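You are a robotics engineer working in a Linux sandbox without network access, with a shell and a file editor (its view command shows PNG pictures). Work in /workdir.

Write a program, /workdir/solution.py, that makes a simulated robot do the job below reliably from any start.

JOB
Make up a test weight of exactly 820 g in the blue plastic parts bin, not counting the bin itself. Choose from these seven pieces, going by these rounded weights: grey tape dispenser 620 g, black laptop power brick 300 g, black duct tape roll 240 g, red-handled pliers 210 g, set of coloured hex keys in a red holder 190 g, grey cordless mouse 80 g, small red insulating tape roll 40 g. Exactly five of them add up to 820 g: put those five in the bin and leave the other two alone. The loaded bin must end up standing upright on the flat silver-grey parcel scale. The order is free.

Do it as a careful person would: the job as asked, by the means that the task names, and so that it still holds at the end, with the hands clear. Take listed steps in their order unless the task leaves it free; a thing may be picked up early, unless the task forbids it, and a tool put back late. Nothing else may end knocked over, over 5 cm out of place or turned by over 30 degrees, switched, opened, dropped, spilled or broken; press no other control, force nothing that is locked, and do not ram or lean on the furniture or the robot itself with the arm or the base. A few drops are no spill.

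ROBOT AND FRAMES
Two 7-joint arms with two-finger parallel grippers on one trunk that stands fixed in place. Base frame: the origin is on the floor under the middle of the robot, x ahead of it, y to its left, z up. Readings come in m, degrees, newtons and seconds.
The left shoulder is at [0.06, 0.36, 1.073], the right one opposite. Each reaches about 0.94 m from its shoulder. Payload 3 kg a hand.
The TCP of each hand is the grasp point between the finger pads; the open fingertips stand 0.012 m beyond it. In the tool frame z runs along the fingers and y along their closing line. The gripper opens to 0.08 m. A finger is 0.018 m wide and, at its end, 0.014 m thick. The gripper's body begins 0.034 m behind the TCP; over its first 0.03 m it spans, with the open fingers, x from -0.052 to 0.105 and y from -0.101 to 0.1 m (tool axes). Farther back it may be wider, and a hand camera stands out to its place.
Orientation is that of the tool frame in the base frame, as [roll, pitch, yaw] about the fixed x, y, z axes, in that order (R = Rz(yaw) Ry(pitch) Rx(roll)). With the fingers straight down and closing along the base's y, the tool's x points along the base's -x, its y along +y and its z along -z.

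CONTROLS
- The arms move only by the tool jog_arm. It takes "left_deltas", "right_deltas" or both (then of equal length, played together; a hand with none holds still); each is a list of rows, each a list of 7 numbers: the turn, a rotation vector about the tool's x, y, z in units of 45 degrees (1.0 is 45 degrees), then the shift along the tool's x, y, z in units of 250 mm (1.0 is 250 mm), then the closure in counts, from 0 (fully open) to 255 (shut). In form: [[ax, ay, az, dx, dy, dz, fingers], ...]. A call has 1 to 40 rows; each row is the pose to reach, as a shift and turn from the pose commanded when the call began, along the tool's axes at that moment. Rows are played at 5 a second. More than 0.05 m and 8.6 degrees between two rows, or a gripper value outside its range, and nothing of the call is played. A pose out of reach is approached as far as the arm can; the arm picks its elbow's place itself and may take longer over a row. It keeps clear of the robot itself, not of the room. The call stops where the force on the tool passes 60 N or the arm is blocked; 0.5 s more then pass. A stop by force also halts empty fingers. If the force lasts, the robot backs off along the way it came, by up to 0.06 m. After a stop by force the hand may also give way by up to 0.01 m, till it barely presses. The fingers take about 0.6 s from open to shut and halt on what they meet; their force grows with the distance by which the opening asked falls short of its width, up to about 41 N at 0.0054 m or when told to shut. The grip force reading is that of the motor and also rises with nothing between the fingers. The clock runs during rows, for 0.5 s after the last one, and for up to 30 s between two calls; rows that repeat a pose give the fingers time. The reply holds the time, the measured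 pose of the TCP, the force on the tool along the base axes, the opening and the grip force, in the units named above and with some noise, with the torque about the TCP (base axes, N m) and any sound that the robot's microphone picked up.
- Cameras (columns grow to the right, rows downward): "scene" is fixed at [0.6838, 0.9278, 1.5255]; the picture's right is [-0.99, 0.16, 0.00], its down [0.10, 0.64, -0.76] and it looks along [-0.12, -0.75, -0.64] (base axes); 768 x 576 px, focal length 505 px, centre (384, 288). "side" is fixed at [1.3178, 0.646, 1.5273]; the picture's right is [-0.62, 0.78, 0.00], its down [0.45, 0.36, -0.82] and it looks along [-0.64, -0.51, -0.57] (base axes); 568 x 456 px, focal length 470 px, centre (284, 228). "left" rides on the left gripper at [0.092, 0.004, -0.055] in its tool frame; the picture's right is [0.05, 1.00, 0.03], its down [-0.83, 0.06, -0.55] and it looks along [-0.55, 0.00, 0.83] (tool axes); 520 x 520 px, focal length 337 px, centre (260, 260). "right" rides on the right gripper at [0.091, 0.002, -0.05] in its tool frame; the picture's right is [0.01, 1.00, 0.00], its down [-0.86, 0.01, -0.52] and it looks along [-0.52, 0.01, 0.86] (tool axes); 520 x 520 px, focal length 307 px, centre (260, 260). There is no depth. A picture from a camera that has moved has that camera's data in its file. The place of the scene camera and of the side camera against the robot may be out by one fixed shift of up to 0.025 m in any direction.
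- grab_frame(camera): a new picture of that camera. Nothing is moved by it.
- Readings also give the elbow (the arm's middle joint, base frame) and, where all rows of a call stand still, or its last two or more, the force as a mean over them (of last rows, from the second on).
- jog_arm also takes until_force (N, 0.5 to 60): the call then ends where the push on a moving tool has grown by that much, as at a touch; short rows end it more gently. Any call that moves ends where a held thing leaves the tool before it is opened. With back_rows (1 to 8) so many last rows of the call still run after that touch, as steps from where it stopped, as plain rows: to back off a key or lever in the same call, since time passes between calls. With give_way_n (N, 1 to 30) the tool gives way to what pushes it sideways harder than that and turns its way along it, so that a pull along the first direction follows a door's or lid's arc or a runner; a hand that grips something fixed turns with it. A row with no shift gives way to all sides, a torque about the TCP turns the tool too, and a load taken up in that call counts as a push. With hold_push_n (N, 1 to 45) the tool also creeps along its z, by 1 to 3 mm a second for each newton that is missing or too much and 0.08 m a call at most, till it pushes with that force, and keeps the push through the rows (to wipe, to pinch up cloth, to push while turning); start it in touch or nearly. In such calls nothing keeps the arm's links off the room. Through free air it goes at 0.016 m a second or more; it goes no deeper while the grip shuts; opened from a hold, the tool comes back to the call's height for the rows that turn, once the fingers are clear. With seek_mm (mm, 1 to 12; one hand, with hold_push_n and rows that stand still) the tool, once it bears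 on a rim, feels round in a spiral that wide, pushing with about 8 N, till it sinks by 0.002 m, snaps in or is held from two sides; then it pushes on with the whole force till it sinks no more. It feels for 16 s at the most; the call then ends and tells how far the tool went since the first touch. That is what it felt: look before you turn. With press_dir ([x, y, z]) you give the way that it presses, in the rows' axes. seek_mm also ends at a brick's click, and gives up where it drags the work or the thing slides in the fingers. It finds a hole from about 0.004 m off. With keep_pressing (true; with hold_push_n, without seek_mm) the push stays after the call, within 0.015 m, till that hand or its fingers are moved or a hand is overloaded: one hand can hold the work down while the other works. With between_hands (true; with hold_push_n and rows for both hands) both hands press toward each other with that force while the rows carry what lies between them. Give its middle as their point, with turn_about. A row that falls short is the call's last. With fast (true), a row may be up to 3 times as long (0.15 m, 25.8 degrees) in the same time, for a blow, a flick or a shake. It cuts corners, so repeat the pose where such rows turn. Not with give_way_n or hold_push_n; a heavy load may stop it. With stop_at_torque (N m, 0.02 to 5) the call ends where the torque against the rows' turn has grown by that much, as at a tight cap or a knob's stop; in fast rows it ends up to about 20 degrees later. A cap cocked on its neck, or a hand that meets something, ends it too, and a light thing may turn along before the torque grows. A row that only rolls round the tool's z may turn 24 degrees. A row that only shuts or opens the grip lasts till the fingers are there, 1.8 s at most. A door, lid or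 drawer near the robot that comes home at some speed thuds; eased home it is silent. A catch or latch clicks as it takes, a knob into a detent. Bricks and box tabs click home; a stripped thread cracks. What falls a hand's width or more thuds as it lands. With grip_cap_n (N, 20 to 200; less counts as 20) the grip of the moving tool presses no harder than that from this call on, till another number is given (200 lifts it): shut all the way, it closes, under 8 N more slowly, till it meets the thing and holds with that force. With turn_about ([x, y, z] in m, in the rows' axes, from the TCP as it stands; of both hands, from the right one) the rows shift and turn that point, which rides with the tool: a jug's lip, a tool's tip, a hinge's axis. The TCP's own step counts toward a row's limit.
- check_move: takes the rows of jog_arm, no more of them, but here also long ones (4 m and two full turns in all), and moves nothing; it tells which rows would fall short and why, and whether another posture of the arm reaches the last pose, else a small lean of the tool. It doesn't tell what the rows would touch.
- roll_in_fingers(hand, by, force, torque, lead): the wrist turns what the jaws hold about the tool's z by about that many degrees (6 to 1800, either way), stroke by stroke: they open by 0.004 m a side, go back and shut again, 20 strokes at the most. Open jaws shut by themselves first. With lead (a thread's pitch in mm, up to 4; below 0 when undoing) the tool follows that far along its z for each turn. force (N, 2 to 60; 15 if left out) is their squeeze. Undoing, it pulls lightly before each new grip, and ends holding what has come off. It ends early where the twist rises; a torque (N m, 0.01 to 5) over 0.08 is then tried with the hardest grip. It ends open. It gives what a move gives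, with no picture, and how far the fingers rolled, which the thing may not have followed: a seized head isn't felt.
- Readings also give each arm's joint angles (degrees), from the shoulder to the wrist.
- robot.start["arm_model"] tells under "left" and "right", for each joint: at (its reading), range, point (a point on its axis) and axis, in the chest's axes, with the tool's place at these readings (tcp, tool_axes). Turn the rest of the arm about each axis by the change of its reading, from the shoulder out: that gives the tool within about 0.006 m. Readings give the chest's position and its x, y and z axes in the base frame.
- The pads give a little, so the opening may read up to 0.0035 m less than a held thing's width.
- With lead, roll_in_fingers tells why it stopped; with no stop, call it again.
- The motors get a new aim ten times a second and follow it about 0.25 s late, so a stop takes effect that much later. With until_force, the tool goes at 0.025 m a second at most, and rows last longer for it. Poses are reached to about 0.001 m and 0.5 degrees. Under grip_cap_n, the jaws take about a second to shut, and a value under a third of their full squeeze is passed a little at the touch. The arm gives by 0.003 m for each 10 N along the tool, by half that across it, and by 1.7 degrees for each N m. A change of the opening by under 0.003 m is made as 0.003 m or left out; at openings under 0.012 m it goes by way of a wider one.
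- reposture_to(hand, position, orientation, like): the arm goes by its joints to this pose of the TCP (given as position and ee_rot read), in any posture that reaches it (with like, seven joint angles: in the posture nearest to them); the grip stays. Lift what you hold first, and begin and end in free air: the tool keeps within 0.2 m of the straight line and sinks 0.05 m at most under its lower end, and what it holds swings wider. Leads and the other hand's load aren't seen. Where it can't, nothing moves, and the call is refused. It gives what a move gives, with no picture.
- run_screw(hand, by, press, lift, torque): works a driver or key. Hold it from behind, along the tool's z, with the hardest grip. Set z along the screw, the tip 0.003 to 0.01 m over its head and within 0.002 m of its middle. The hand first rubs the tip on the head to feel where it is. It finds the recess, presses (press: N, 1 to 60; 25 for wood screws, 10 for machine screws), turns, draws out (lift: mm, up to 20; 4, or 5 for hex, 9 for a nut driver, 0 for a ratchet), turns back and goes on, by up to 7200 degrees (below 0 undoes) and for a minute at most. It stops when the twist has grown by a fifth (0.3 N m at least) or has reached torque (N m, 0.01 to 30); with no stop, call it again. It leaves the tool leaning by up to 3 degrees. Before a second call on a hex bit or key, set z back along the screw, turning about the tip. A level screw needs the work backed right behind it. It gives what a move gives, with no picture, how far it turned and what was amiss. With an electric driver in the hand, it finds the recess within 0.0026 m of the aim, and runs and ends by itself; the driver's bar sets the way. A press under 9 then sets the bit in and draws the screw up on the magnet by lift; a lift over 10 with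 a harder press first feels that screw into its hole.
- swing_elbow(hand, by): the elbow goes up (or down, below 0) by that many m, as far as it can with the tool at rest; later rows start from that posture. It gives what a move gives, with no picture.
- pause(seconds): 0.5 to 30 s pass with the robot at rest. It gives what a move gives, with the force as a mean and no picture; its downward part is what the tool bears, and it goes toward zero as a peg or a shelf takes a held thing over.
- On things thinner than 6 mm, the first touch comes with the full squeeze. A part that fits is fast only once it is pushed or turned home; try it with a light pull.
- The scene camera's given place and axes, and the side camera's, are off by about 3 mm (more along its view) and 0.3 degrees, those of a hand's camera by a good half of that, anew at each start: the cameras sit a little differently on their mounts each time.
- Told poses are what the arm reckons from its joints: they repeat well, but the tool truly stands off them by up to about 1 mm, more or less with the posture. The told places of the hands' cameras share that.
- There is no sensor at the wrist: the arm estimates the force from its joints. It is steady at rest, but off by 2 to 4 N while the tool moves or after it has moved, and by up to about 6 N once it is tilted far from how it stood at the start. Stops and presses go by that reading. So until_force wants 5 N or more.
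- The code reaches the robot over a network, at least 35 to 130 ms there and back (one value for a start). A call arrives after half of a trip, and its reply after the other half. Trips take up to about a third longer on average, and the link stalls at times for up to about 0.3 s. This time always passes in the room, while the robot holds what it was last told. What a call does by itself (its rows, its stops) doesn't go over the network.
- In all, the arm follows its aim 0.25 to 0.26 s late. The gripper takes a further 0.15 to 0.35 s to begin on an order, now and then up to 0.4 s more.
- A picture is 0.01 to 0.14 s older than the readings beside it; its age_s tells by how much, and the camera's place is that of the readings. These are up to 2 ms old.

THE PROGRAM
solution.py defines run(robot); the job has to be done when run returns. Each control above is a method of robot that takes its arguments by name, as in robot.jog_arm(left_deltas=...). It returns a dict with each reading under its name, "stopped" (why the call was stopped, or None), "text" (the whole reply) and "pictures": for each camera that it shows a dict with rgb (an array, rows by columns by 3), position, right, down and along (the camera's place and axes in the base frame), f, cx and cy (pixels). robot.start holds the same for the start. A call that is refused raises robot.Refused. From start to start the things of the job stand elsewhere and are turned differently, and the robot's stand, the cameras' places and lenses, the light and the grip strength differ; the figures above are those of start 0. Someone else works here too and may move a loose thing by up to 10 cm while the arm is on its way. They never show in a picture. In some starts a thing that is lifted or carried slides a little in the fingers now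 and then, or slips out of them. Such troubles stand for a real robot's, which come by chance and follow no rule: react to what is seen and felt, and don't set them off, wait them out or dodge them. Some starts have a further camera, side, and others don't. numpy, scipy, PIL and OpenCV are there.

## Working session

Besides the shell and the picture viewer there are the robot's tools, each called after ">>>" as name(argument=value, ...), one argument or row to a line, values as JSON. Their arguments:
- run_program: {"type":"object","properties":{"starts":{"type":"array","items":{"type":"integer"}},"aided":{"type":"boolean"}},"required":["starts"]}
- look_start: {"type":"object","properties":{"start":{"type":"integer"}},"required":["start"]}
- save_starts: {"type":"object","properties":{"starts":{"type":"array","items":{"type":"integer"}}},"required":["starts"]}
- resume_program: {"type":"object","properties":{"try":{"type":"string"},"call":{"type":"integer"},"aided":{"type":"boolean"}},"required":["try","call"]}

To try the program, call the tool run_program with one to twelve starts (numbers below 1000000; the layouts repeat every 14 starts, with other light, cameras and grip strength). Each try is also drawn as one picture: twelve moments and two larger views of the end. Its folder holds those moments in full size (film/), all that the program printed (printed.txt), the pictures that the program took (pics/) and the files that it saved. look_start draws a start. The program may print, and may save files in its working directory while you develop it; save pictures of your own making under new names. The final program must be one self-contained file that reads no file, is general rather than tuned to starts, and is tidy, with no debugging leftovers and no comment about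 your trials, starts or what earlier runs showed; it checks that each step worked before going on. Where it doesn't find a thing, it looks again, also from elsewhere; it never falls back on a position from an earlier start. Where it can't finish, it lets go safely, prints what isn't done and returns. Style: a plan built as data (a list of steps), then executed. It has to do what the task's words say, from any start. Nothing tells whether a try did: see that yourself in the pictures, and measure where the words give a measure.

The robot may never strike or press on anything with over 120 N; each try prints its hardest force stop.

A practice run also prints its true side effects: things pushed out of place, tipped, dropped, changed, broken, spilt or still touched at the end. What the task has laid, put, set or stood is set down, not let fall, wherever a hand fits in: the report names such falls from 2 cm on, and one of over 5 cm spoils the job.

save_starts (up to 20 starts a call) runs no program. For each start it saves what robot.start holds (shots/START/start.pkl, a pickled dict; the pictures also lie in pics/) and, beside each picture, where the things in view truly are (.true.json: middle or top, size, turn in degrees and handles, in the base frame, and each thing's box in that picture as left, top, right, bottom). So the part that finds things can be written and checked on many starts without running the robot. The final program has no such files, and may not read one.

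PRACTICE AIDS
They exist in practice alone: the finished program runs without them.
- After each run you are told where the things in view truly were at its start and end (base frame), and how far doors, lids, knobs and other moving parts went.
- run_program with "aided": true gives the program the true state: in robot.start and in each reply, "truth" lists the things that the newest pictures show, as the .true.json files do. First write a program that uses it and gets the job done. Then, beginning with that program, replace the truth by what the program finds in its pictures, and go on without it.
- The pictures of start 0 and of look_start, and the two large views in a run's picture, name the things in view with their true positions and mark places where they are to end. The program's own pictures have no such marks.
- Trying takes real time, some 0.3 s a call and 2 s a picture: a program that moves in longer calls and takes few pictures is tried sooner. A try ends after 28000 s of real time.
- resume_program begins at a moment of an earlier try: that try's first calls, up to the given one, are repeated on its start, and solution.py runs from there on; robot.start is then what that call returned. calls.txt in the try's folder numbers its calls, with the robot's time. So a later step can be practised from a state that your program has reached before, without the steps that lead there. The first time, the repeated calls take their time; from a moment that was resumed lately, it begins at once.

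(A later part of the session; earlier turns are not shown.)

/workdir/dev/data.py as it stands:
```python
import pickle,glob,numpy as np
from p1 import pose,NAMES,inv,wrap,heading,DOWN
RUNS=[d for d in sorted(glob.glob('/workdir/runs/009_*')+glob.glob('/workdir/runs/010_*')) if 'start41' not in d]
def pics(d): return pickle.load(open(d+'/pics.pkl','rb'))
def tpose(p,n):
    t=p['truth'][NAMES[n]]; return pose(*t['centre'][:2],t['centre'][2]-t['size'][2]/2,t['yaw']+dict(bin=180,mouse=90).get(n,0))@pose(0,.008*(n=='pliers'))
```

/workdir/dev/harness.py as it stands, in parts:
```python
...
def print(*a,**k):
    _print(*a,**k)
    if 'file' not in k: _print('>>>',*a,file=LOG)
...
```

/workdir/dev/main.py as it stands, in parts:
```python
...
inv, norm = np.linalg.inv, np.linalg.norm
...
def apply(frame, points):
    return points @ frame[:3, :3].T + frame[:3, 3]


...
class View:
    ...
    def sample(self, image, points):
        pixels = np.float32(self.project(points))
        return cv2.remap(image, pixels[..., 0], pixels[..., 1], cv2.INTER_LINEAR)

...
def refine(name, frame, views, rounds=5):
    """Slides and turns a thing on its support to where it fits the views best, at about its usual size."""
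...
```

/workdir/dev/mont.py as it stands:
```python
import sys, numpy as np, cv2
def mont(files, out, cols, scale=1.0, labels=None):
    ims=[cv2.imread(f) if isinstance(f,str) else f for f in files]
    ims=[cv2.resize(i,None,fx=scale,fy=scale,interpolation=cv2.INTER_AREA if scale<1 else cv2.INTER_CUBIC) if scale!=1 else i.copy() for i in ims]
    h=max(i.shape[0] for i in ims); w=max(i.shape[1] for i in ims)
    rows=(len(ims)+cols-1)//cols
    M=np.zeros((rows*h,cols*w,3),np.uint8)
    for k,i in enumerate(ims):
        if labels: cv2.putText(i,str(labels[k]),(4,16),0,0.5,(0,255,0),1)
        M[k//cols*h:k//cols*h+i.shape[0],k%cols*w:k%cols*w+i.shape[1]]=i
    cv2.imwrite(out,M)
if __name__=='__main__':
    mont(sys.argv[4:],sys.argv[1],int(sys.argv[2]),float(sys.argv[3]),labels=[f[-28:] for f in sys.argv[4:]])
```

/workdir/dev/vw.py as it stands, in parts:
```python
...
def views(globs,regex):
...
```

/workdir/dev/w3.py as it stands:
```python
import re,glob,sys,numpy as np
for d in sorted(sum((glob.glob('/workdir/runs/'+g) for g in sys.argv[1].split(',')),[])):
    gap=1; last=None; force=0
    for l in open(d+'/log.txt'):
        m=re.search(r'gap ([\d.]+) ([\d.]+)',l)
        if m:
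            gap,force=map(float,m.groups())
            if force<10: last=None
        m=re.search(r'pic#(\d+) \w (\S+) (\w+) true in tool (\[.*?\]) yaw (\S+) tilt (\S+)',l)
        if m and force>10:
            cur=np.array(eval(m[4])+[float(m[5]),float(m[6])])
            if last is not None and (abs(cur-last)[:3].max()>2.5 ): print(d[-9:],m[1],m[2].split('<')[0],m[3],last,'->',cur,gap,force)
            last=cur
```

```bash
cd /workdir/dev && cat job.py && cat harness.py
```

```text
# ----------------------------------------------------------------- working

# Poses from which each hand surveys the table, as (x, y, z, yaw, roll, pitch).
SURVEY = {
    "left": [(.52, .12, 1.2, 0, 0, 5), (.52, .38, 1.2, 0, 0, 5), (.52, .64, 1.2, 0, 0, 5), (.67, .71, 1.18, -80, 0, 0),
             (.77, .56, 1.18, -150, 0, 15), (.79, .34, 1.18, -165, 0, 15), (.75, .12, 1.18, -180, 0, 15)],
    "right": [(.54, -.44, 1.2, -10, 0, 0), (.52, -.24, 1.2, 0, 0, 5), (.52, -.05, 1.2, 0, 0, 5), (.66, -.05, 1.18, 90, 0, 0),
              (.75, -.12, 1.18, 180, 0, 15), (.79, -.38, 1.18, 165, 0, 15), (.72, -.42, 1.18, 90, 0, 10)],
}
LENS = np.array([.089, 0, -.052])  # the hand camera, and the ray on which the fingers hide least, in the tool frame
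GAZE = np.array([-.47, 0, .883])
FINGERTIP = .0122                  # how far the fingers reach beyond the TCP
CONVINCING = {"bin": .35, "scale": .4, "brick": .45, "tape": .45, "pliers": .45, "keys": .3, "mouse": .4}

# grip: the tool's pose in the thing's frame; goal: where the thing is to be set down, if not in the bin.
Grasp = namedtuple("Grasp", "cost arm grip width opening goal")


def cheapest(options):
    return min(options, key=lambda option: option[0])


def mirrored(frame, side, axis):
    """A pose mirrored, if side is -1, across one of the axes in which it is given."""
    flip = np.ones(4)
    flip[axis] = side
    return np.diag(flip) @ frame @ np.diag([1, side, 1, 1])


def footprint(name, frame, part):
    """The cells under the middle part of a thing."""
    cells = np.zeros(ZONE.shape[:2], np.uint8)
    fill(cells, (apply(frame, part * corners(name))[:, 1::-1] - ZONE[0, 0, ::-1]) / CELL, 1)
    return cells > 0


class Job:
    """What the robot knows about the table, and the steps that it can take there."""

    def __init__(self, robot):
        self.arms = [Arm(robot, "left"), Arm(robot, "right")]
        self.loader = None  # the arm beside the scale
        self.side = 1       # over which long wall of the bin its camera hangs
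        self.ground = self.table = self.clutter = None
        self.views, self.where, self.spaces = {}, {}, {}
        self.loaded = []
        self.held = self.grasp = None
        self.tilt = 0       # of what is held

    # -- keeping track

    def note(self, name, frame):
        self.where[name] = frame
        self.spaces = {without: space for without, space in self.spaces.items() if without == name}

    def space(self, without=None):
        if without not in self.spaces:
            known = {name: frame for name, frame in self.where.items() if name != without}
            self.spaces[without] = Space(self.ground, self.clutter, known)
        return self.spaces[without]

    def cost(self, arm, tool, opening, without=None):
        """How awkward a pose of the hand is: well under 1 if it is in reach and clear of everything."""
        strain, space = arm.strain(tool), self.space(without)
        if strain >= 10:
            return 10 * strain
        return strain + space.risk(apply(tool, finger_points(opening)), .008) + space.risk(arm.bulk(tool), .025)

    def vacant(self, name):
        """The cells on and about the table in which no other known thing lies."""
        cells = ndimage.distance_transform_edt(~self.table) * CELL < (.04 if name in PIECES else .16)
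        for other, frame in self.where.items():
            if other not in (name, "scale") and (name, other) != ("scale", "bin") and other not in self.loaded:
                cells &= ~footprint(other, frame, .8)
        return cells

    def slot(self, name):
        return self.where["bin"] @ mirrored(PIECES[name].slot, self.side, 0)

    # -- getting about

    def travel(self, arm, goal):
        """Takes the hand up, over and down to a pose, as high as it takes to pass everything."""
        for other in self.arms:
            if other is not arm and goal is not arm.rest and apart(other.at, other.rest) > .01:
                self.travel(other, other.rest)
        tips = finger_points(max(arm.gap, arm.opening))
        if self.held and arm is self.grasp.arm:
            tips = np.vstack([tips, apply(inv(self.grasp.grip), underside(self.held))])
        for height in max(arm.at[2, 3], goal[2, 3]) + np.arange(0, .3, .02):
            way = [arm.drawn_in(up(tool, height - tool[2, 3])) for tool in (arm.at, goal)]
            if self.clutter is None or all(
                    self.space(self.held).clearance(np.vstack([apply(tool, tips), arm.bulk(tool)])) > .03
                    for tool in way[:1] + arm.route(*way, .015)):
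                break
        arm.move(*way, *arm.route(way[1], arm.drawn_in(goal), .025))

    # -- looking

    def tour(self):
        """Pictures of the whole table from both hands."""
        for arm in self.arms:
            views = []
            for place in SURVEY[arm.side]:
                self.travel(arm, pose(*place) @ DOWN)
                if arm.opening < arm.OPEN - .002:
                    arm.set_opening(arm.OPEN)
                views.append(arm.look())
            self.views[arm] = views

    def past_bin(self, name, view):
        """A view for finding something outside the bin."""
        return view if name == "bin" else view.hiding("bin", self.where["bin"])

    def settled(self, name, frame, views):
        """A thing's pose, fitted at the height of what it stands on."""
        if name != "scale" and "scale" in self.where:
            on_scale = (abs(apply(inv(self.where["scale"]), frame[:3, 3]))[:2] < corners("scale").max(0)[:2]).all()
            frame = up(frame, self.ground + PLATE * on_scale - frame[2, 3])
        return refine(name, frame, views)

    def map_table(self):
        """Finds the things in the pictures of the last tour, and what else is in the way."""
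        views = sum(self.views.values(), [])
        self.table = table_top(views, self.ground)
        before, self.where = self.where, {name: self.where[name] for name in self.loaded}
        for name in SHAPES:
            if name not in self.loaded:
                clear = [self.past_bin(name, view) for view in views]
                fits = [self.settled(name, search(name, clear, self.ground, self.vacant(name)), clear)]
                if name in before and quality(name, before[name], clear) > .85 * quality(name, fits[0], clear):
                    fits = [before[name]]
                self.note(name, facing(fits[0], clear) if name == "scale" else fits[0])
                DBG("survey", name, self.where[name], quality(name, self.where[name], clear))
        self.clutter, self.spaces = clutter_map(views, self.ground, self.table, self.where), {}

    def look_at(self, arm, target, yaw, distance):
        """A picture of a point from as straight above as the arm manages."""
        options = []
        for turn, pitch, more in itertools.product(range(-180, 180, 30), (28, 15, 0, -15), (0, .06, .12, .18)):
            tool = pose(*target, yaw + turn, pitch=pitch) @ DOWN @ pose(*-(LENS + (distance + more) * GAZE))
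            options.append((self.cost(arm, up(tool, -.02), arm.OPEN) + 10 * (arm.strain(tool) >= 10)
                            + abs(turn) / 500 + (28 - pitch) / 200 + 2 * more, tool))
        self.travel(arm, cheapest(options)[1])
        if arm.opening < arm.OPEN:
            arm.set_opening(arm.OPEN)
        return arm.look()

    def inspect(self, arm, name, yaw, spot=(0, 0)):
        """Measures where a thing is from close by, and looks about from higher up if it has gone."""
        distance = near = .3 if name == "scale" else .23
        for _ in range(5):
            before = self.where[name]
            view = self.look_at(arm, apply(before, np.array([*spot, corners(name)[:, 2].max()])), yaw, distance)
            clear = [self.past_bin(name, view)]
            frame = self.settled(name, before, clear)
            if apart(frame, before) > .012 or quality(name, frame, clear) < CONVINCING[name] + .1:
                around = self.vacant(name) & (norm(ZONE - before[:2, 3], axis=-1) < .65 * distance)
                other = self.settled(name, search(name, clear, before[2, 3], around), clear)
                if quality(name, other, clear) > quality(name, frame, clear) + .05:
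                    frame = other
            DBG("inspect", name, frame, quality(name, frame, clear))
            if quality(name, frame, clear) > CONVINCING[name] * (1 if distance == near else .8):
                self.note(name, facing(frame, clear) if name == "scale" else frame)
                if distance == near and apart(frame, before) < .025:
                    return view
                distance = near
            elif distance == near:
                distance = .42
            else:
                break
        raise Trouble(f"the {TITLES[name]} cannot be made out")

    # -- picking up and setting down

    def approach(self, name, choose):
        """Brings a hand over a thing, ready for the grasp that choose gives for it where it now lies."""
        for _ in range(5):
            grasp, before = choose(name), self.where[name]
            self.inspect(grasp.arm, name, heading(before @ grasp.grip @ DOWN))
            frame = self.where[name]
            if apart(frame, before) > .015:
                continue
            DBG("grasp", name, None, grasp.cost, grasp.arm.side, (grasp.grip @ DOWN)[:3, 3], Rotation.from_matrix((grasp.grip @ DOWN)[:3, :3]).as_euler("ZXY", degrees=True), grasp.opening, None if grasp.goal is None else (grasp.goal[:2, 3], round(heading(grasp.goal))))
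            if grasp.cost >= 100:
                raise Trouble(f"the {TITLES[name]} cannot be reached")
            grasp.arm.opening = grasp.opening
            self.travel(grasp.arm, up(frame @ grasp.grip, .06))
            views = [grasp.arm.look()]
            now = refine(name, frame, views)
            DBG("hover", name, now, apart(now, frame), quality(name, frame, views), quality(name, now, views))
            if apart(now, frame) < (.025 if name == "bin" else .008) and quality(name, now, views) > .7 * CONVINCING[name]:
                return grasp
        raise Trouble(f"the {TITLES[name]} cannot be found in the same place twice")

    def pick(self, name, choose):
        grasp = self.approach(name, choose)
        arm = grasp.arm
        if arm.feel(self.where[name] @ grasp.grip) > .003:
            raise Trouble(f"the hand met something on its way down to the {TITLES[name]}")
        arm.set_opening(0)
        DBG(arm.look())
        if abs(arm.gap - grasp.width) > .002 + .15 * grasp.width:
            arm.set_opening(grasp.opening)
            raise Trouble(f"the fingers missed the {TITLES[name]}")
        self.held, self.grasp, self.tilt = name, grasp._replace(width=arm.gap), 0

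    def slipped(self):
        return self.grasp.arm.gap < .6 * self.grasp.width

    def lift(self, tilt=0):
        """Raises what is held, after tilting it up about its far end."""
        frame, (_, arm, grip, *_) = self.where[self.held], self.grasp
        self.tilt = tilt
        if tilt:
            arm.move(*(frame @ tilted(angle) @ grip for angle in np.linspace(0, tilt, 12)))
        arm.rise(.03)
        DBG(arm.look())

    def way_down(self, goal, lean):
        """The tool's poses from the first touch of what is held till it lies at a goal."""
        return [goal @ tilted(angle) @ self.grasp.grip for angle in range(self.tilt, lean - 1, -1)]

    def set_down(self, goal):
        """Carries what is held to a pose, lowers it till it stands and lets go."""
        name, arm, way = self.held, self.grasp.arm, self.way_down(goal, 0)
        self.travel(arm, up(way[0], .04))
        DBG(arm.look())
        depth = .02
        short = arm.feel(*(up(tool, .004) for tool in way), *arm.route(up(way[-1], .004), up(way[-1], -depth), .002)) - depth
        if self.slipped() or short > (.022 if name == "bin" else .014):
            raise Trouble(f"the {TITLES[name]} did not come down freely")
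        self.let_go(goal, .012)

    def let_go(self, frame, play):
        name, arm, self.held = self.held, self.grasp.arm, None
        self.note(name, frame)
        arm.set_opening(arm.gap + play)
        arm.rise(.045)

    def recover(self):
        """Leaves both hands empty after trouble: what is still held goes back to where it came from."""
        if not self.held:
            return
        arm = self.grasp.arm
        if not self.slipped():
            try:
                arm.rise(.03)
                return self.set_down(self.where[self.held])
            except (Trouble, arm.robot.Refused):
                if self.held and not self.slipped():
                    arm.feel(up(arm.at, self.ground - arm.at[2, 3]))
        if self.held:
            frame = arm.at @ inv(self.grasp.grip)
            self.let_go(pose(*frame[:2, 3], self.ground, heading(frame)), .012)

    # -- choosing grasps

    def entry_cost(self, name, slot, grip):
        """How awkward it is to lower a piece into its slot with a grip."""
        piece = PIECES[name]
        return max(self.cost(self.loader, slot @ tilted(angle) @ grip, piece.width, "bin") for angle in set(piece.tilts))

    def loading_cost(self, frame, side):
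        """How awkward it is to fill a bin that stands at a pose."""
        return sum(min(self.entry_cost(name, frame @ mirrored(piece.slot, side, 0), mirrored(hold, side, 1) @ DOWN)
                       for hold in piece.holds) for name, piece in PIECES.items())

    def bin_grasp(self, name):
        """A pinch on a long wall, to stand the bin across the scale and clear of its button."""
        options, opening = [], .05
        for turn, skew, shift in itertools.product((90, -90), (0, -8, 8, 16, 24), (0, .014, -.014)):
            goal = self.where["scale"] @ pose(0, .014 - min(skew, 0) / 1000, PLATE, turn + skew) @ pose(0, shift)
            base = (min(self.loading_cost(goal, side) for side in (1, -1)) + abs(skew) / 200 + 5 * abs(shift)
                    + self.space(name).risk(apply(up(goal, .03), underside(name)), .02))
            for wall, yaw, pitch in itertools.product((.0735, -.0735), (90, -90), (0, 12, -12)):
                grip = pose(wall, 0, .105, yaw, pitch=pitch) @ DOWN
                tools = self.where[name] @ grip, goal @ grip
                swing = abs(self.loader.twist(tools[0]) - self.loader.twist(tools[1]))
                cost = base + sum(self.cost(self.loader, tool, opening, name) for tool in tools) + swing / 1000 + abs(pitch) / 30
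                options.append(Grasp(cost, self.loader, grip, .003, opening, goal))
        return cheapest(options)

    def loading_grips(self, name):
        """The grips with which a piece can be put in its slot, each with its cost."""
        piece, grips = PIECES[name], []
        for hold in piece.holds:
            grip = mirrored(hold, self.side, 1) @ DOWN
            cost = max(self.loader.strain(self.slot(name) @ tilted(angle) @ grip) for angle in piece.tilts)
            grips += [(cost, pose(yaw=turn) @ grip) for turn in piece.turns]
        least = cheapest(grips)[0]
        return [(cost - least, grip) for cost, grip in grips if cost < least + 1]

    def loading_grasp(self, name, frame):
        """The grasp with which a piece that lies at a pose goes straight into the bin."""
        piece = PIECES[name]
        opening = piece.width + .016
        return cheapest(Grasp(cost + max(self.cost(self.loader, frame @ tilted(angle) @ grip, opening, name)
                                         for angle in {0, piece.tilts[1]}), self.loader, grip, piece.width, opening, None)
                        for cost, grip in self.loading_grips(name))

    def free_spots(self, name):
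        """Poses on the bare table from which a piece can go into the bin, each with its cost."""
        inland = ndimage.distance_transform_edt(self.table)[::8, ::8] * CELL > .11
        spots = []
        for place in ZONE[::8, ::8][inland & (norm(ZONE[::8, ::8] - [.62, 0], axis=-1) < .22)]:
            for yaw in range(0, max(PIECES[name].turns[1:2] or [360]), 30):
                frame = pose(*place, self.ground, yaw)
                crowding = self.space(name).risk(apply(frame, underside(name)), .05)
                if crowding < .9:
                    spots.append((crowding + 2 * self.loading_grasp(name, frame).cost, frame))
        if not spots:
            raise Trouble("there is no free place on the table")
        return sorted(spots, key=lambda spot: spot[0])

    def pinches(self, name):
        """All ways of picking a piece up where it lies, the best first."""
        piece, options = PIECES[name], []
        for turn, (x, width), roll, pitch, play in itertools.product(
                sorted({*piece.turns, 180}), piece.pinches, (0, 8, -8, 16, -16), (0, 15, -15, 30), (.016, .008)):
            grip = pose(x, 0, 0, turn, roll, pitch) @ DOWN
            grip = up(grip, .003 - apply(grip, finger_points(width + play))[:, 2].min())
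            bias = abs(roll) / 30 + abs(pitch) / 200 + 5 * abs(x) + 10 * (.016 - play)
            options += [Grasp(bias + self.cost(arm, self.where[name] @ grip, width + play, name), arm, grip, width, width + play, None)
                        for arm in self.arms]
        return sorted(options, key=lambda grasp: grasp.cost)

    def piece_grasp(self, name):
        """The grasp for the bin if the piece lies well for it, else one that takes it to a better place."""
        best = self.loading_grasp(name, self.where[name])
        if best.cost > .35:
            spots = self.free_spots(name)
            for pinch, (cost, goal) in itertools.product(self.pinches(name)[:25], spots):
                cost += .3 + pinch.cost
                for turn in PIECES[name].turns:
                    if cost < best.cost:
                        end = goal @ pose(yaw=turn)
                        more = self.cost(pinch.arm, end @ pinch.grip, pinch.width + .012, name)
                        best = cheapest([best, pinch._replace(cost=cost + more, goal=end)])
        return best

    # -- checking the bin

    def check_bin(self):
        """Looks into the bin, and makes sure that it stands on the scale and off the button."""
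        view = self.inspect(self.loader, "bin", heading(self.slot("brick")))
        if not self.bin_on_scale():
            raise Trouble("the bin does not stand well on the scale")
        return view

    def bin_on_scale(self):
        scale, frame = self.where["scale"], self.where["bin"]
        return norm((frame - scale)[:2, 3]) < .04 and abs(apply(inv(frame) @ scale, BUTTON)[0]) > .085

    def seen_in_bin(self, name):
        """Looks for a piece in the bin, in its slot first, and counts it as loaded if it is there."""
        views = [self.check_bin()]
        frame = refine(name, up(self.slot(name), -.004) @ tilted(PIECES[name].tilts[0]), views)
        DBG("loaded", name, frame, quality(name, frame, views))
        if quality(name, frame, views) > .3:
            self.loaded.append(name)
            self.note(name, frame)
        return name in self.loaded

    # -- the steps of the plan

    def survey(self):
        self.tour()
        if self.ground is None:
            for arm, views in self.views.items():
                arm.palette = palette(views)
                for view in views:
                    view.classify(*arm.palette)
            self.ground = table_height(sum(self.views.values(), []))
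        self.map_table()
        self.loader = min(self.arms, key=lambda arm: norm(self.where["scale"][:3, 3] - arm.shoulder))

    def feel_table(self):
        """Touches the table for its exact height, and trims the cameras by that."""
        inland = ndimage.distance_transform_edt(self.table & (abs(ZONE[..., 1]) < .7))[::6, ::6] * CELL > .07
        tools = [pose(*place, self.ground + FINGERTIP, yaw) @ DOWN for place in ZONE[::6, ::6][inland] for yaw in (0, 90, -90)]
        _, arm, tool = cheapest((self.cost(arm, tool, .03) + self.space().risk(arm.bulk(tool), .06) + abs(tool[1, 3]) / 4
                                 + self.space().risk(apply(tool, finger_points(.03)), .06), arm, tool)
                                for arm in self.arms for tool in tools if arm.strain(tool) < 1)
        arm.opening = .02
        self.travel(arm, up(tool, .06))
        short = arm.feel(up(tool, .01), *arm.route(up(tool, .01), up(tool, -.015), .002))
        ground = arm.at[2, 3] - FINGERTIP
        arm.rise(.08)
        if not .003 < short < .025:
            raise Trouble("the hand did not meet the table where it was seen")
        self.ground, self.where = ground, {}
        for arm, views in self.views.items():
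            change = camera_offset(views, self.ground)
            arm.offset += change
            for view in views:
                view.eye += view.tool[:3, :3] @ change
        self.map_table()

    def move_bin(self):
        if not self.bin_on_scale():
            self.inspect(self.loader, "scale", heading(self.where["scale"]) + 90)
            self.pick("bin", self.bin_grasp)
            self.lift()
            self.set_down(self.grasp.goal)
        self.side = min((1, -1), key=lambda side: self.loading_cost(self.where["bin"], side))
        self.check_bin()
        self.inspect(self.loader, "scale", heading(self.slot("brick")), (0, -.11))
        if not self.bin_on_scale():
            raise Trouble("the scale is not under the bin")

    def load(self, name):
        for _ in range(3):
            self.pick(name, self.piece_grasp)
            if self.grasp.goal is None:
                break
            self.lift()
            self.set_down(self.grasp.goal)
        else:
            raise Trouble(f"the {TITLES[name]} cannot be brought to a good place")
        piece, arm, grip = PIECES[name], self.loader, self.grasp.grip
        lean, tilt = piece.tilts
        turn = cheapest((apart(pose(yaw=turn) @ grip, mirrored(hold, self.side, 1) @ DOWN), turn)
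                        for turn in piece.turns for hold in piece.holds)[1]
        self.lift(tilt)
        way = self.way_down(self.slot(name) @ pose(yaw=turn), lean)
        self.travel(arm, up(way[0], .165 - piece.slot[2, 3]))
        view = arm.look()
        clear = [view.hiding(name, arm.at @ inv(grip))]
        frame = refine("bin", self.where["bin"], clear)
        DBG("under", "bin", frame, apart(frame, self.where["bin"]), quality("bin", frame, clear), quality(name, arm.at @ inv(grip), [view]))
        short = arm.feel(*way)
        DBG("short", name, None, short)
        if self.slipped() or short > .014:
            raise Trouble(f"the {TITLES[name]} did not go down into the bin")
        self.let_go(self.slot(name) @ tilted(lean), .006)
        if not self.seen_in_bin(name):
            raise Trouble(f"the {TITLES[name]} cannot be seen in the bin")

    def clear_hands(self):
        for arm in self.arms:
            self.travel(arm, arm.rest)


Step = namedtuple("Step", "text action arguments")
PLAN = [
    Step("look over the table", Job.survey, ()),
    Step("feel the height of the table", Job.feel_table, ()),
    Step("stand the bin on the scale", Job.move_bin, ()),
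    *(Step(f"put the {TITLES[name]} in the bin", Job.load, (name,)) for name in PIECES),
    Step("take the hands away", Job.clear_hands, ()),
]
ATTEMPTS = 4


def run(robot):
    job = Job(robot)
    for step in PLAN:
        for attempt in range(ATTEMPTS):
            try:
                if attempt:
                    job.recover()
                    job.survey()
                step.action(job, *step.arguments)
                break
            except (Trouble, robot.Refused) as trouble:
                print(f"{step.text}: {trouble}")
        else:
            return

# ---- dev harness
import pickle as _pk, sys as _sys, time as _time
LOG=open('log.txt','w'); PICS=[]; TRUTH={}
NAMES=dict(bin='parts bin',scale='parcel scale',brick='laptop power brick',keys='hex key set',pliers='pliers',mouse='cordless mouse',tape='insulating tape')
def true(n):
    t=TRUTH[NAMES[n]]; return pose(*t['centre'][:2],t['centre'][2]-t['size'][2]/2,t['yaw']+dict(bin=180,mouse=90).get(n,0))@pose(0,.008*(n=='pliers'))
def _stack():
    f=_sys._getframe(2); out=[]; name=''
    while f:
        if 'self' in f.f_locals and type(f.f_locals['self']).__name__=='Job':
            out.append(f.f_code.co_name); name=name or f.f_locals.get('name') or f.f_locals['self'].held or ''
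        f=f.f_back
    return '<'.join(out[:3])+' '+str(name),name
class _Spy:
    def __init__(s,r): s.r=r; s.start=r.start; s.last=r.start; s.n=0; s.note(r.start)
    def note(s,r):
        for t in r.get('truth',[]): TRUTH[t['name']]=t
    def __getattr__(s,k):
        f=getattr(s.r,k)
        if k=='Refused': return f
        def call(**kw):
            r=f(**kw); s.note(r); s.n+=1; tag,name=_stack(); A=lambda v,m=1:np.round(np.array(v)*m,1).tolist()
            if k=='grab_frame':
                c=kw['camera']; T=pose(*s.last[c+'_position']); T[:3,:3]=Rotation.from_euler('xyz',s.last[c+'_ee_rot'],degrees=True).as_matrix()
                p=dict(r['pictures'][c]); p.update(tag=tag,cam=c,tool=T,gap=s.last[c+'_finger_gap'],truth=dict(TRUTH),call=s.n); p['jpg']=cv2.imencode('.png',p.pop('rgb'))[1]; PICS.append(p)
                x=''
                if name in NAMES and NAMES[name] in TRUTH:
                    t=TRUTH[NAMES[name]]; x=f"true in tool {A((inv(T@DOWN)@[*t['centre'],1])[:3],1000)} yaw {wrap(heading(true(name))-heading(T@DOWN)):.0f} tilt {t['tilt']} at {t['centre']} {t['yaw']}"+('' if any(q['name']==t['name'] for q in r['truth']) else ' STALE')
                print(f'{s.n:3d}   pic#{len(PICS)-1} {c[0]} {tag}',x,file=LOG)
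            else:
                s.last=r; c='left' if 'left_deltas' in kw or kw.get('hand')=='left' else 'right'
                print(f"{s.n:3d} t{r['t']:.0f} {c[0]} {tag}",A(r[c+'_position'],1000),'F',r[c+'_wrist_force'],'gap',r[c+'_finger_gap'],r[c+'_grasp_force'],'STOP '+str(r['stopped'])[:40] if r['stopped'] else '',*[(q,r[q]) for q in r if 'reach' in q or 'sound' in q or 'heard' in q],file=LOG)
            return r
        return call
_run=run; _print=print
def print(*a,**k):
    _print(*a,**k)
    if 'file' not in k: _print('>>>',*a,file=LOG)
def run(robot):
    try: _run(_Spy(robot))
    finally:
        _pk.dump(PICS,open('pics.pkl','wb')); LOG.flush()
def DBG(what,name=None,frame=None,*more):
    if name is None: return
    np.set_printoptions(precision=3,suppress=True,linewidth=250); x=''
    if frame is not None:
        x=f'at {frame[:3,3]} {heading(frame):.0f}'
        if NAMES.get(name) in TRUTH:
            t=TRUTH[NAMES[name]]; x+=f' err {np.round((frame-true(name))[:3,3]*1000,1)} {wrap(heading(frame)-heading(true(name))):.0f}'
            if what=='loaded': x+=f" in bin {np.round((inv(true('bin'))@[*t['centre'],1])[:3]*1000)} tilt {t['tilt']}"
    print('  ##',what,name,x,*[round(float(m),3) if isinstance(m,(float,np.floating)) else m for m in more],file=LOG)
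```

```bash
cd /workdir/dev && cat w6.py u3.py jb.py vw.py pv.py lg.sh; ls ../runs | tail -30
```

```text
from jb import *
for L,run in BY.items():
    job=make(run); job.where.pop('bin')
    for name in ['brick','keys','mouse','tape','pliers']:
        piece=PIECES[name]; O=[]; job.spaces={}
        for turn,yaw,(x,width),roll,pitch,play in itertools.product(sorted({*piece.turns,180}),(0,12,-12,24,-24) if name!='tape' else [0],piece.pinches,(0,7,-7) if name in('brick','keys') else [0],(0,14,-14,22,-22,28,-28,38),(.016,.008)):
            grip=pose(x,0,0,turn+yaw,roll,pitch)@DOWN; o=width/np.cos(np.radians(yaw))+.018*abs(np.tan(np.radians(yaw)))+play
            if o>.081: continue
            grip=up(grip,.003-apply(grip,finger_points(o))[:,2].min())
            if apply(grip,HAND)[:,2].min()<.006: continue
            bias=abs(roll)/30+abs(pitch)/200+5*abs(x)+10*(.016-play)+abs(yaw)/60
            O+=[(round(bias+c,2),round(c,2),arm.side,x,turn+yaw,roll,pitch,play) for arm in job.arms for c in [float(job.cost(arm,job.where[name]@grip,o,name))]]
        O.sort()
        if O[0][0]>.25: print(L,name,job.where[name][:2,3],round(heading(job.where[name])),O[:2])
        job.where.pop(name)
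import pickle,json,glob,sys,time
src=open('main.py').read()+open('job.py').read()
def DBG(*a): pass
exec(src)
from data import tpose
np.set_printoptions(precision=3,suppress=True,linewidth=200)
NAMES=dict(bin='parts bin',scale='parcel scale',brick='laptop power brick',keys='hex key set',pliers='pliers',mouse='cordless mouse',tape='insulating tape')
class R: pass
def make(s):
    r=R(); r.start=pickle.load(open(f'../shots/{s}/start.pkl','rb')); job=Job(r); truth={}
    for f in glob.glob(f'../shots/{s}/**/*.true.json',recursive=True):
        j=json.load(open(f))
        for t in (j if isinstance(j,list) else j.get('things',j.get('truth'))): truth[t['name']]=t
    q=dict(truth=truth); job.truth=truth
    job.where={n:tpose(q,n) for n in SHAPES}; job.ground=job.where['bin'][2,3]
    job.clutter=np.zeros(ZONE.shape[:2],np.float32)
    for t in truth.values():
        if t['name'] in NAMES.values() or 'size' not in t: continue
        P=apply(pose(*t['centre'],t.get('yaw',0)),box((-.5,.5),(-.5,.5),[0])*t['size'])
        m=np.zeros_like(job.clutter); fill(m,((P[:,:2]-ZONE[0,0])/CELL)[:,::-1],t['centre'][2]+t['size'][2]/2-job.ground); job.clutter=np.maximum(job.clutter,m)
    job.table=(ZONE[...,0]>.53)&(ZONE[...,1]>-.65); job.loader=job.arms[1]
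    return job
if __name__=='__main__':
  for s in range(14):
    job=make(s); g=job.bin_grasp('bin'); a=job.loader
    print(s,'scale',job.where['scale'][:2,3],round(heading(job.where['scale'])),'cost %.2f'%g.cost,'rel',round(wrap(heading(g.goal)-heading(job.where['scale']))))
    for side in ():
        print('   ',side,[(n[:2],round(a.stretch(T),3),round(a.twist(T)),round(job.cost(a,T,p.width,'bin'),2)) for n,p in PIECES.items() for T in [g.goal@mirrored(p.slot@p.hold,side,0)@DOWN]].__str__().replace('np.float64',''))
from vw import *
class R: pass
BY={0:'14_0',1:'14_1',2:'14_2',3:'13_3',4:'14_4',5:'14_5',6:'13_6',7:'13_7',8:'14_8',9:'14_9',10:'11_10',11:'14_11',12:'13_12',13:'12_41'}
def make(run,fresh=False):
    d=folder(run); r=R(); r.start=pickle.load(open('../shots/0/start.pkl','rb')); job=Job(r); job.loader=job.arms[1]; f=d+'/map.pkl'
    if fresh or not os.path.exists(f):
        V=list(views(d.split('/')[-1],r'^#(\d|1[0-3]) ')); truth={}
        for v in V: truth.update(v.p['truth'])
        job.views={job.arms[0]:V[:7],job.arms[1]:V[7:]}; job.ground=tpose(dict(truth=truth),'bin')[2,3]; job.map_table()
        pickle.dump((job.where,job.ground,job.table,job.clutter,truth),open(f,'wb'))
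    job.where,job.ground,job.table,job.clutter,job.truth=pickle.load(open(f,'rb'))
    return job
import glob,os,pickle,re,sys
def DBG(*a): pass
exec(open('/workdir/dev/main.py').read()+open('/workdir/dev/job.py').read())
from pv import load,folder; from mont import mont
from data import tpose
np.set_printoptions(precision=3,suppress=True,linewidth=200)
NAMES=dict(bin='parts bin',scale='parcel scale',brick='laptop power brick',keys='hex key set',pliers='pliers',mouse='cordless mouse',tape='insulating tape')
def calib(d,P):
    f=d+'/calib.pkl'
    if not os.path.exists(f):
        C={}; truth={}
        for p in P[:14]: truth.update(p['truth'])
        z0=tpose(dict(truth=truth),'bin')[2,3]
        for c in('left','right'):
            g=[View(p,p['tool'],p['gap']) for p in P[:14] if p['cam']==c]; pal=palette(g)
            for v in g: v.classify(*pal)
            C[c]=pal,camera_offset(g,z0)
        pickle.dump(C,open(f,'wb'))
    return pickle.load(open(f,'rb'))
def views(globs,regex):
    for d in sorted(sum((glob.glob('/workdir/runs/'+g) for g in globs.split(',')),[])):
        if not os.path.exists(d+'/pics.pkl'): continue
        P=pickle.load(open(d+'/pics.pkl','rb'))
        if not os.path.exists(d+'/calib.pkl'): P=load(d)
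        C=calib(d,P)
        for i,p in enumerate(P):
            if re.search(regex,f"#{i} {p['tag']} {p['cam']}"):
                p['rgb']=cv2.imdecode(p['jpg'],1)
                v=View(p,p['tool'],p['gap']); v.eye+=v.tool[:3,:3]@C[p['cam']][1]; v.classify(*C[p['cam']][0]); v.p=p; v.id=f"{d.split('/')[-1][1:].replace('start','')}#{i}"
                yield v
def cls(v):
    m=v.maps; c=lambda k,col:m[k][...,None]*np.array(col)
    return np.uint8(np.clip(c('red',(0,0,255))+ramp(m['blue'],.5,1)[...,None]*[255,0,0]+c('wood',(0,110,110))+c('grey',(120,120,120))+c('black',(100,-100,100)),0,255)*v.open[...,None])
def draw(im,v,sh,T,col=(0,255,0)):
    for _,P in sh: cv2.polylines(im,[cv2.convexHull(np.int32(16*np.clip(v.project(apply(T,P)),-3000,3000)))],True,col,1,cv2.LINE_AA,4)
    return im
def bgr(v): return v.p['rgb'][...,::-1].copy()
def crop(im,v,T,r=110,s=1.5):
    c=v.project(T[:3,3]); return cv2.resize(cv2.getRectSubPix(im,(2*r,2*r),tuple(map(float,c))),None,fx=s,fy=s)
import sys,pickle,glob,re,cv2
from mont import mont
def folder(n):
    n=str(n)
    if '_' in n: a,b=n.split('_'); return glob.glob(f'/workdir/runs/{int(a):03d}_start{b}')[0]
    return glob.glob(f'/workdir/runs/{int(n):03d}_*')[0]
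def load(n):
    P=pickle.load(open((n if '/' in str(n) else folder(n))+'/pics.pkl','rb'))
    for p in P:
        if 'jpg' in p: p['rgb']=cv2.imdecode(p['jpg'],1)
    return P
if __name__=='__main__':
    P=[(n,i,p) for n in sys.argv[1].split(',') for i,p in enumerate(load(n)) if re.search(sys.argv[2],f"#{i} {p['tag']} {p['cam']}")]
    mont([p['rgb'][...,::-1].copy() for n,i,p in P],'/workdir/view/a.jpg',int(sys.argv[3]),float(sys.argv[4]),[f"{n} {i} {p['tag'].split('<')[0]}" for n,i,p in P]); print(len(P))
#!/bin/bash
# lg.sh run start regex
grep -E "$3" /workdir/runs/$(printf %03d $1)_start$2/log.txt | grep -v tour | sed -E 's/<(look_at|inspect|set_down|pick|move_bin|load|approach)//g; s/np.float64//g; s/ +/ /g' | cut -c1-${4:-170}
010_start37
010_start41
011_start0
011_start1
011_start10
011_start11
011_start12
011_start3
011_start41
011_start6
012_start0
012_start1
012_start41
012_start6
013_start0
013_start1
013_start11
013_start12
013_start3
013_start4
013_start6
013_start7
014_start0
014_start1
014_start11
014_start2
014_start4
014_start5
014_start8
014_start9
```

View /workdir/start0/pics/000_scene.png

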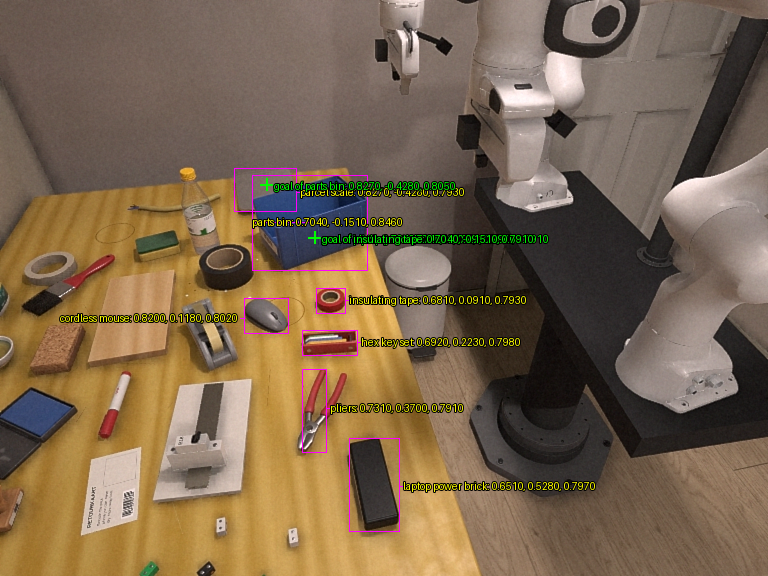

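```bash
cd /workdir/dev && grep -n -A14 '^PIECES' main_v1.py; for s in 1 3 6 7 12; do echo == 13 $s; ./lg.sh 13 $s '## (loaded|short)|>>>' 150; done; for s in 1 2 8 11; do echo == 14 $s; ./lg.sh 14 $s '## (loaded|short)|>>>' 150; done
```

```text
142:PIECES = {
143-    "brick": Piece((0, 180), [(x, 0, .052) for x in (0, -.018, .018, -.035, .035)],
144-                   pose(-.033, 0, .024, pitch=25), .052, pose(0, -.006, .008)),
145-    "keys": Piece((0, 180), [(x, 0, .036) for x in (0, -.015, .015, -.03, .03)],
146-                  pose(-.02, 0, .024, pitch=25), .036, pose(-.012, .062, .012, roll=11)),
147-    "tape": Piece(range(0, 360, 20), [(0, 0, .062), (0, -.023, .0155)],
148-                  pose(0, -.023, .018, pitch=18), .0155, pose(-.03, .068, .036)),
149-    "mouse": Piece((0, 180), [(0, 0, .057)],
150-                   pose(-.008, 0, .0175, pitch=22), .056, pose(-.005, -.007, .036)),
151-    "pliers": Piece((0,), [(-.005, 0, .046), (-.025, 0, .051), (.045, 0, .023)],
152-                    pose(-.066, 0, .016, pitch=-20), .054, pose(0, -.102, .004, -90, pitch=35) @ inv(JAW_TIP)),
153-}
154-
155-
156-def corners(name):
== 13 1
>>> feel the height of the table: the hand met something above the table
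== 13 3
 ## loaded brick at [ 0.674 -0.57 0.797] 77 err [0.6 3.5 3.7] -179 in bin [-1. -5. 19.] tilt 0 0.619
 ## loaded keys at [ 0.749 -0.605 0.801] 86 err [ 11.7 18.4 -29.3] -169 in bin [29. 69. 55.] tilt 54 0.304
 ## loaded tape at [ 0.738 -0.626 0.825] 74 err [0.5 0.2 4.2] 1 in bin [32. 70. 41.] tilt 0 0.75
 ## loaded mouse at [ 0.676 -0.572 0.825] 71 err [4.3 8.8 4.7] 177 in bin [ 5. -5. 49.] tilt 0 0.513
 ## loaded pliers at [ 0.648 -0.566 0.843] 165 err [5.4 0.7 7.9] -0 in bin [-10. -37. 54.] tilt 33 0.477
== 13 6
 ## loaded brick at [ 0.657 -0.419 0.796] 29 err [2. 1.8 4.4] -178 in bin [ 1. -5. 18.] tilt 0 0.63
 ## loaded keys at [ 0.69 -0.481 0.8 ] 27 err [-0.4 -3.4 7.4] 0 in bin [-2. 62. 19.] tilt 0 0.56
 ## loaded tape at [ 0.662 -0.499 0.824] 27 err [-0.6 0.2 3.9] -47 in bin [31. 68. 41.] tilt 0 0.793
 ## loaded mouse at [ 0.651 -0.422 0.824] 31 err [-1.9 -2.4 4.4] -176 in bin [ 4. -7. 49.] tilt 0 0.531
 ## loaded pliers at [ 0.646 -0.398 0.843] 117 err [ 3.9 -4.5 2.6] 1 in bin [ -8. -35. 60.] tilt 36 0.484
== 13 7
 ## loaded brick at [ 0.734 -0.384 0.802] 72 err [1.2 4. 4.8] 179 in bin [ 1. -4. 18.] tilt 0 0.629
 ## loaded keys at [ 0.8 -0.414 0.806] 72 err [ 4.6 -0. 8.8] -0 in bin [ 7. 63. 18.] tilt 0 0.478
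 ## loaded tape at [ 0.793 -0.429 0.83 ] 73 err [ -14.2 -69.4 -209.7] 146 in bin [-48. 58. 255.] tilt 10 0.096
 ## loaded mouse at [ 0.735 -0.383 0.83 ] 71 err [5.2 9.1 4.8] 179 in bin [ 6. -5. 49.] tilt 0 0.451
 ## loaded pliers at [ 0.709 -0.38 0.848] 161 err [ 5.7 -2. 9. ] -2 in bin [ -8. -35. 53.] tilt 32 0.479
== 13 12
 ## loaded brick at [ 0.734 -0.327 0.806] 108 err [-1.9 5.8 4.1] 2 in bin [ 2. -6. 17.] tilt 0 0.612
 ## loaded keys at [ 0.802 -0.323 0.81 ] 107 err [ 4.6 -14. 8.1] 1 in bin [-5. 60. 17.] tilt 0 0.378
>>> put the insulating tape in the bin: the fingers missed the insulating tape
== 14 1
 ## short brick 0.0
 ## loaded brick at [ 0.779 -0.381 0.809] 134 err [-1. 1. 1.2] -0 in bin [ 1. -6. 17.] tilt 0 0.601
 ## short keys 0.001
 ## loaded keys at [ 0.835 -0.335 0.813] 136 err [1.8 4. 5.2] 180 in bin [ 7. 62. 17.] tilt 0 0.52
 ## short tape -0.0
 ## loaded tape at [ 0.788 -0.388 0.837] 134 err [-0.5 1. 1.7] 50 in bin [11. -5. 40.] tilt 0 0.911
 ## short mouse -0.0
 ## loaded mouse at [ 0.783 -0.381 0.856] 135 err [-3.4 5.4 1.2] -1 in bin [ 8. -5. 68.] tilt 0 0.426
 ## short pliers 0.001
 ## loaded pliers at [ 0.755 -0.398 0.865] -133 err [ 2.4 -8.9 24.9] -18 in bin [-21. -34. 43.] tilt 40 0.188
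>>> put the pliers in the bin: the pliers cannot be seen in the bin
>>> put the pliers in the bin: the pliers cannot be made out
>>> put the pliers in the bin: the pliers cannot be made out
>>> put the pliers in the bin: the pliers cannot be made out
== 14 2
 ## short brick 0.0
 ## loaded brick at [ 0.675 -0.476 0.798] 2 err [-1. 0.6 0.7] 180 in bin [-0. -6. 19.] tilt 0 0.705
 ## short keys -0.0
 ## loaded keys at [ 0.674 -0.545 0.802] 1 err [-0.4 -2.9 4.7] -1 in bin [ 7. 60. 19.] tilt 0 0.541
 ## short tape 0.0
 ## loaded tape at [ 0.664 -0.477 0.826] 3 err [-0.3 0.8 1.2] 150 in bin [14. -5. 41.] tilt 0 0.801
 ## short mouse 0.0
 ## loaded mouse at [ 0.664 -0.476 0.845] 4 err [-3.1 -0.5 1.7] 0 in bin [11. -8. 68.] tilt 0 0.591
 ## short pliers -0.0
 ## loaded pliers at [ 0.672 -0.455 0.853] 89 err [-10.8 0.4 25.4] -15 in bin [-14. -28. 43.] tilt 24 0.341
== 14 8
 ## short brick -0.0
 ## loaded brick at [ 0.738 -0.435 0.792] 90 err [-0.1 -1. 0.5] -1 in bin [-1. -8. 18.] tilt 0 0.631
 ## short keys -0.001
 ## loaded keys at [ 0.81 -0.441 0.796] 89 err [ 2.8 -0.3 4.5] 0 in bin [ 6. 61. 18.] tilt 0 0.549
 ## short tape 0.0
 ## loaded tape at [ 0.739 -0.449 0.821] 90 err [-0.5 -1. 1. ] -99 in bin [13. -6. 40.] tilt 0 0.83
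 ## short mouse 0.0
 ## loaded mouse at [ 0.738 -0.442 0.84 ] 95 err [-0.9 5.3 0.5] 180 in bin [12. -7. 68.] tilt 0 0.466
 ## short pliers 0.001
 ## loaded pliers at [ 0.702 -0.436 0.848] 180 err [-0.1 -0.7 0.2] -1 in bin [ -8. -44. 68.] tilt 45 0.448
== 14 11
 ## short brick 0.001
 ## loaded brick at [ 0.743 -0.432 0.811] -49 err [-1. 2.6 0.3] -180 in bin [ 1. -6. 17.] tilt 0 0.687
 ## short keys 0.004
 ## loaded keys at [ 0.794 -0.381 0.815] -49 err [3.3 3.8 4.3] 180 in bin [-6. 62. 17.] tilt 0 0.56
 ## short tape 0.0
 ## loaded tape at [ 0.734 -0.423 0.839] -49 err [ 0.3 -0.1 0.8] -154 in bin [-14. -6. 40.] tilt 0 0.768
 ## short mouse -0.001
 ## loaded mouse at [ 0.737 -0.426 0.858] -45 err [-0.1 0.6 0.3] -178 in bin [-9. -6. 68.] tilt 0 0.583
 ## short pliers 0.001
 ## loaded pliers at [ 0.717 -0.457 0.867] -141 err [-4. -3.3 10. ] -6 in bin [ -8. -37. 57.] tilt 38 0.205
>>> put the pliers in the bin: the pliers cannot be seen in the bin
>>> put the pliers in the bin: the pliers cannot be made out
>>> put the pliers in the bin: the pliers cannot be made out
>>> put the pliers in the bin: the pliers cannot be made out
```

```bash
cd /workdir/dev && python3 pv.py 13_1,13_6,12_6,14_1 'seen_in_bin|check_bin' 6 .5; python3 w3.py '014*' | tail -20
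```

```text
15
14_start0 18 lift bin [  0.5 -71.5 -43.7 -90.    0. ] -> [  0.3 -72.9 -73.2 -90.    0. ] 0.0024 40.8
14_start5 139 lift pliers [-53.    7.5 -40.2 180.    1. ] -> [-51.6   7.2 -44.1 180.   58. ] 0.054 39.1
```

View /workdir/view/a.jpg

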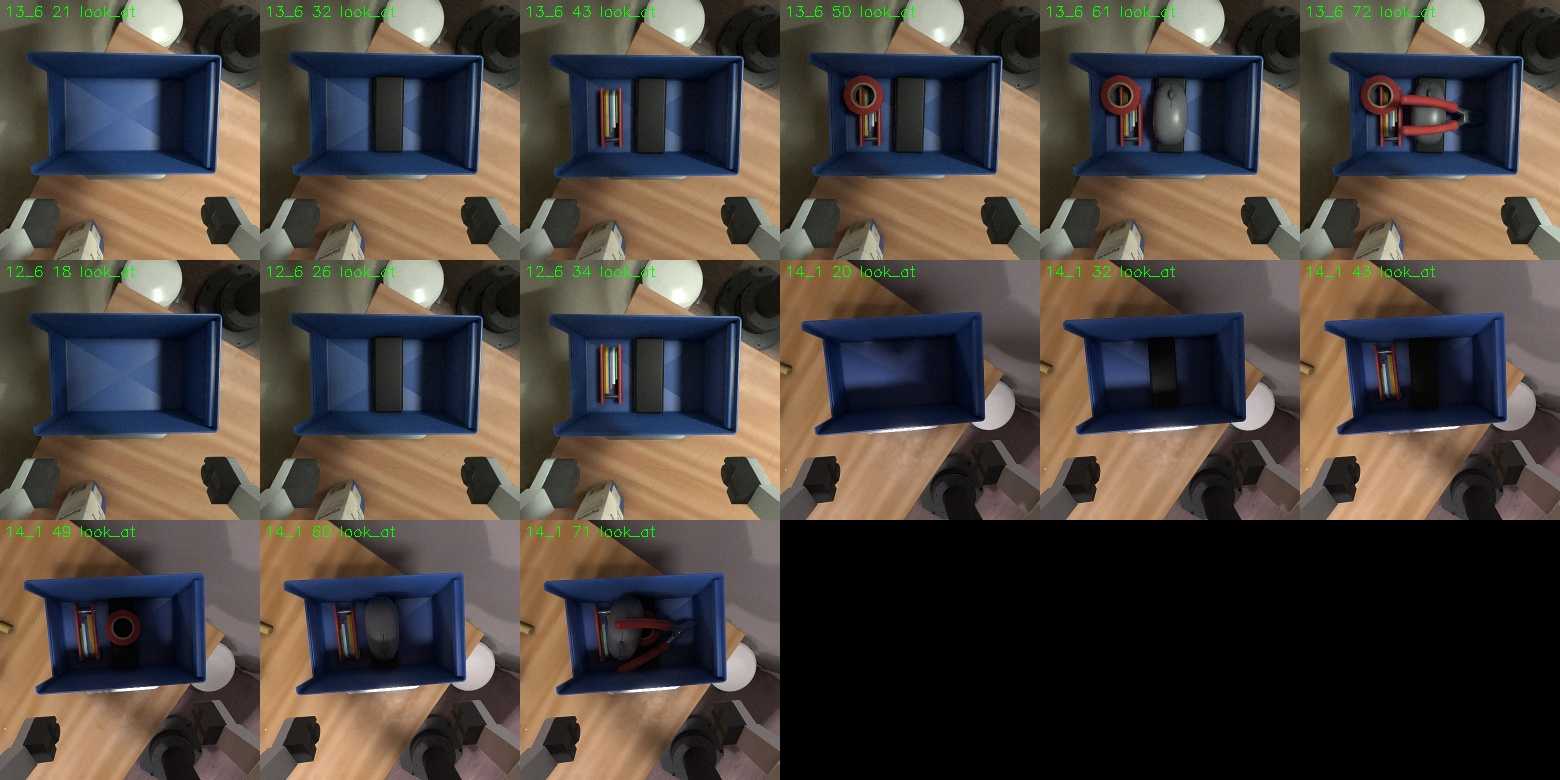

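```bash
cd /workdir/dev && cat > x1.py <<'E'
from vw import *
INSIDE=np.dstack([*np.mgrid[-.066:.067:.002,-.108:.109:.002],np.full((67,109),.04)])
ims=[];lab=[]
for g in ['013_start3','013_start6','013_start7','014_start1','014_start2','014_start8','014_start11','014_start9','014_start5','014_start0']:
    prev=None; out=[]
    for v in views(g,'check_bin|seen_in_bin'):
        T=refine('bin',tpose(v.p,'bin'),[v])
        lin=np.exp(np.dstack([v.chroma[...,0]+v.light,v.light,v.chroma[...,1]+v.light]))
        c=np.log(cv2.GaussianBlur(v.sample(lin,apply(T,INSIDE)),(0,0),1)+8)
        if prev is not None:
            d=c-prev; d=norm(d-np.median(d,axis=(0,1)),axis=-1)
            m=ndimage.binary_opening(d>.4,iterations=1)
            out.append((m.sum()*.04).round(1))
            ims.append(np.hstack([np.uint8(np.clip(np.exp(c)[...,::-1]*1.6,0,255)),np.uint8(np.dstack([m*255]*3))])); lab.append(v.id)
        prev=c
    print(g,*out)
mont(ims[:42],'/workdir/view/a.jpg',6,1.15,lab[:42])
E
python3 x1.py
```

```text
013_start3 79.0 46.9 50.8 105.4 75.6
013_start6 81.2 50.3 39.7 82.0 63.5
013_start7 93.0 52.5 0.0 54.4 84.6
014_start1 71.0 131.0 29.1 113.8 118.1
014_start2 78.2 44.4 37.8 71.4 183.0
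014_start8 96.6 78.2 33.3 62.8 79.6
014_start11 74.6 48.4 35.1 58.8 102.0
014_start9 0.0 0.0 0.0
014_start5 114.2 127.4 29.6 65.3 110.7
014_start0 84.0 43.3 48.9
```

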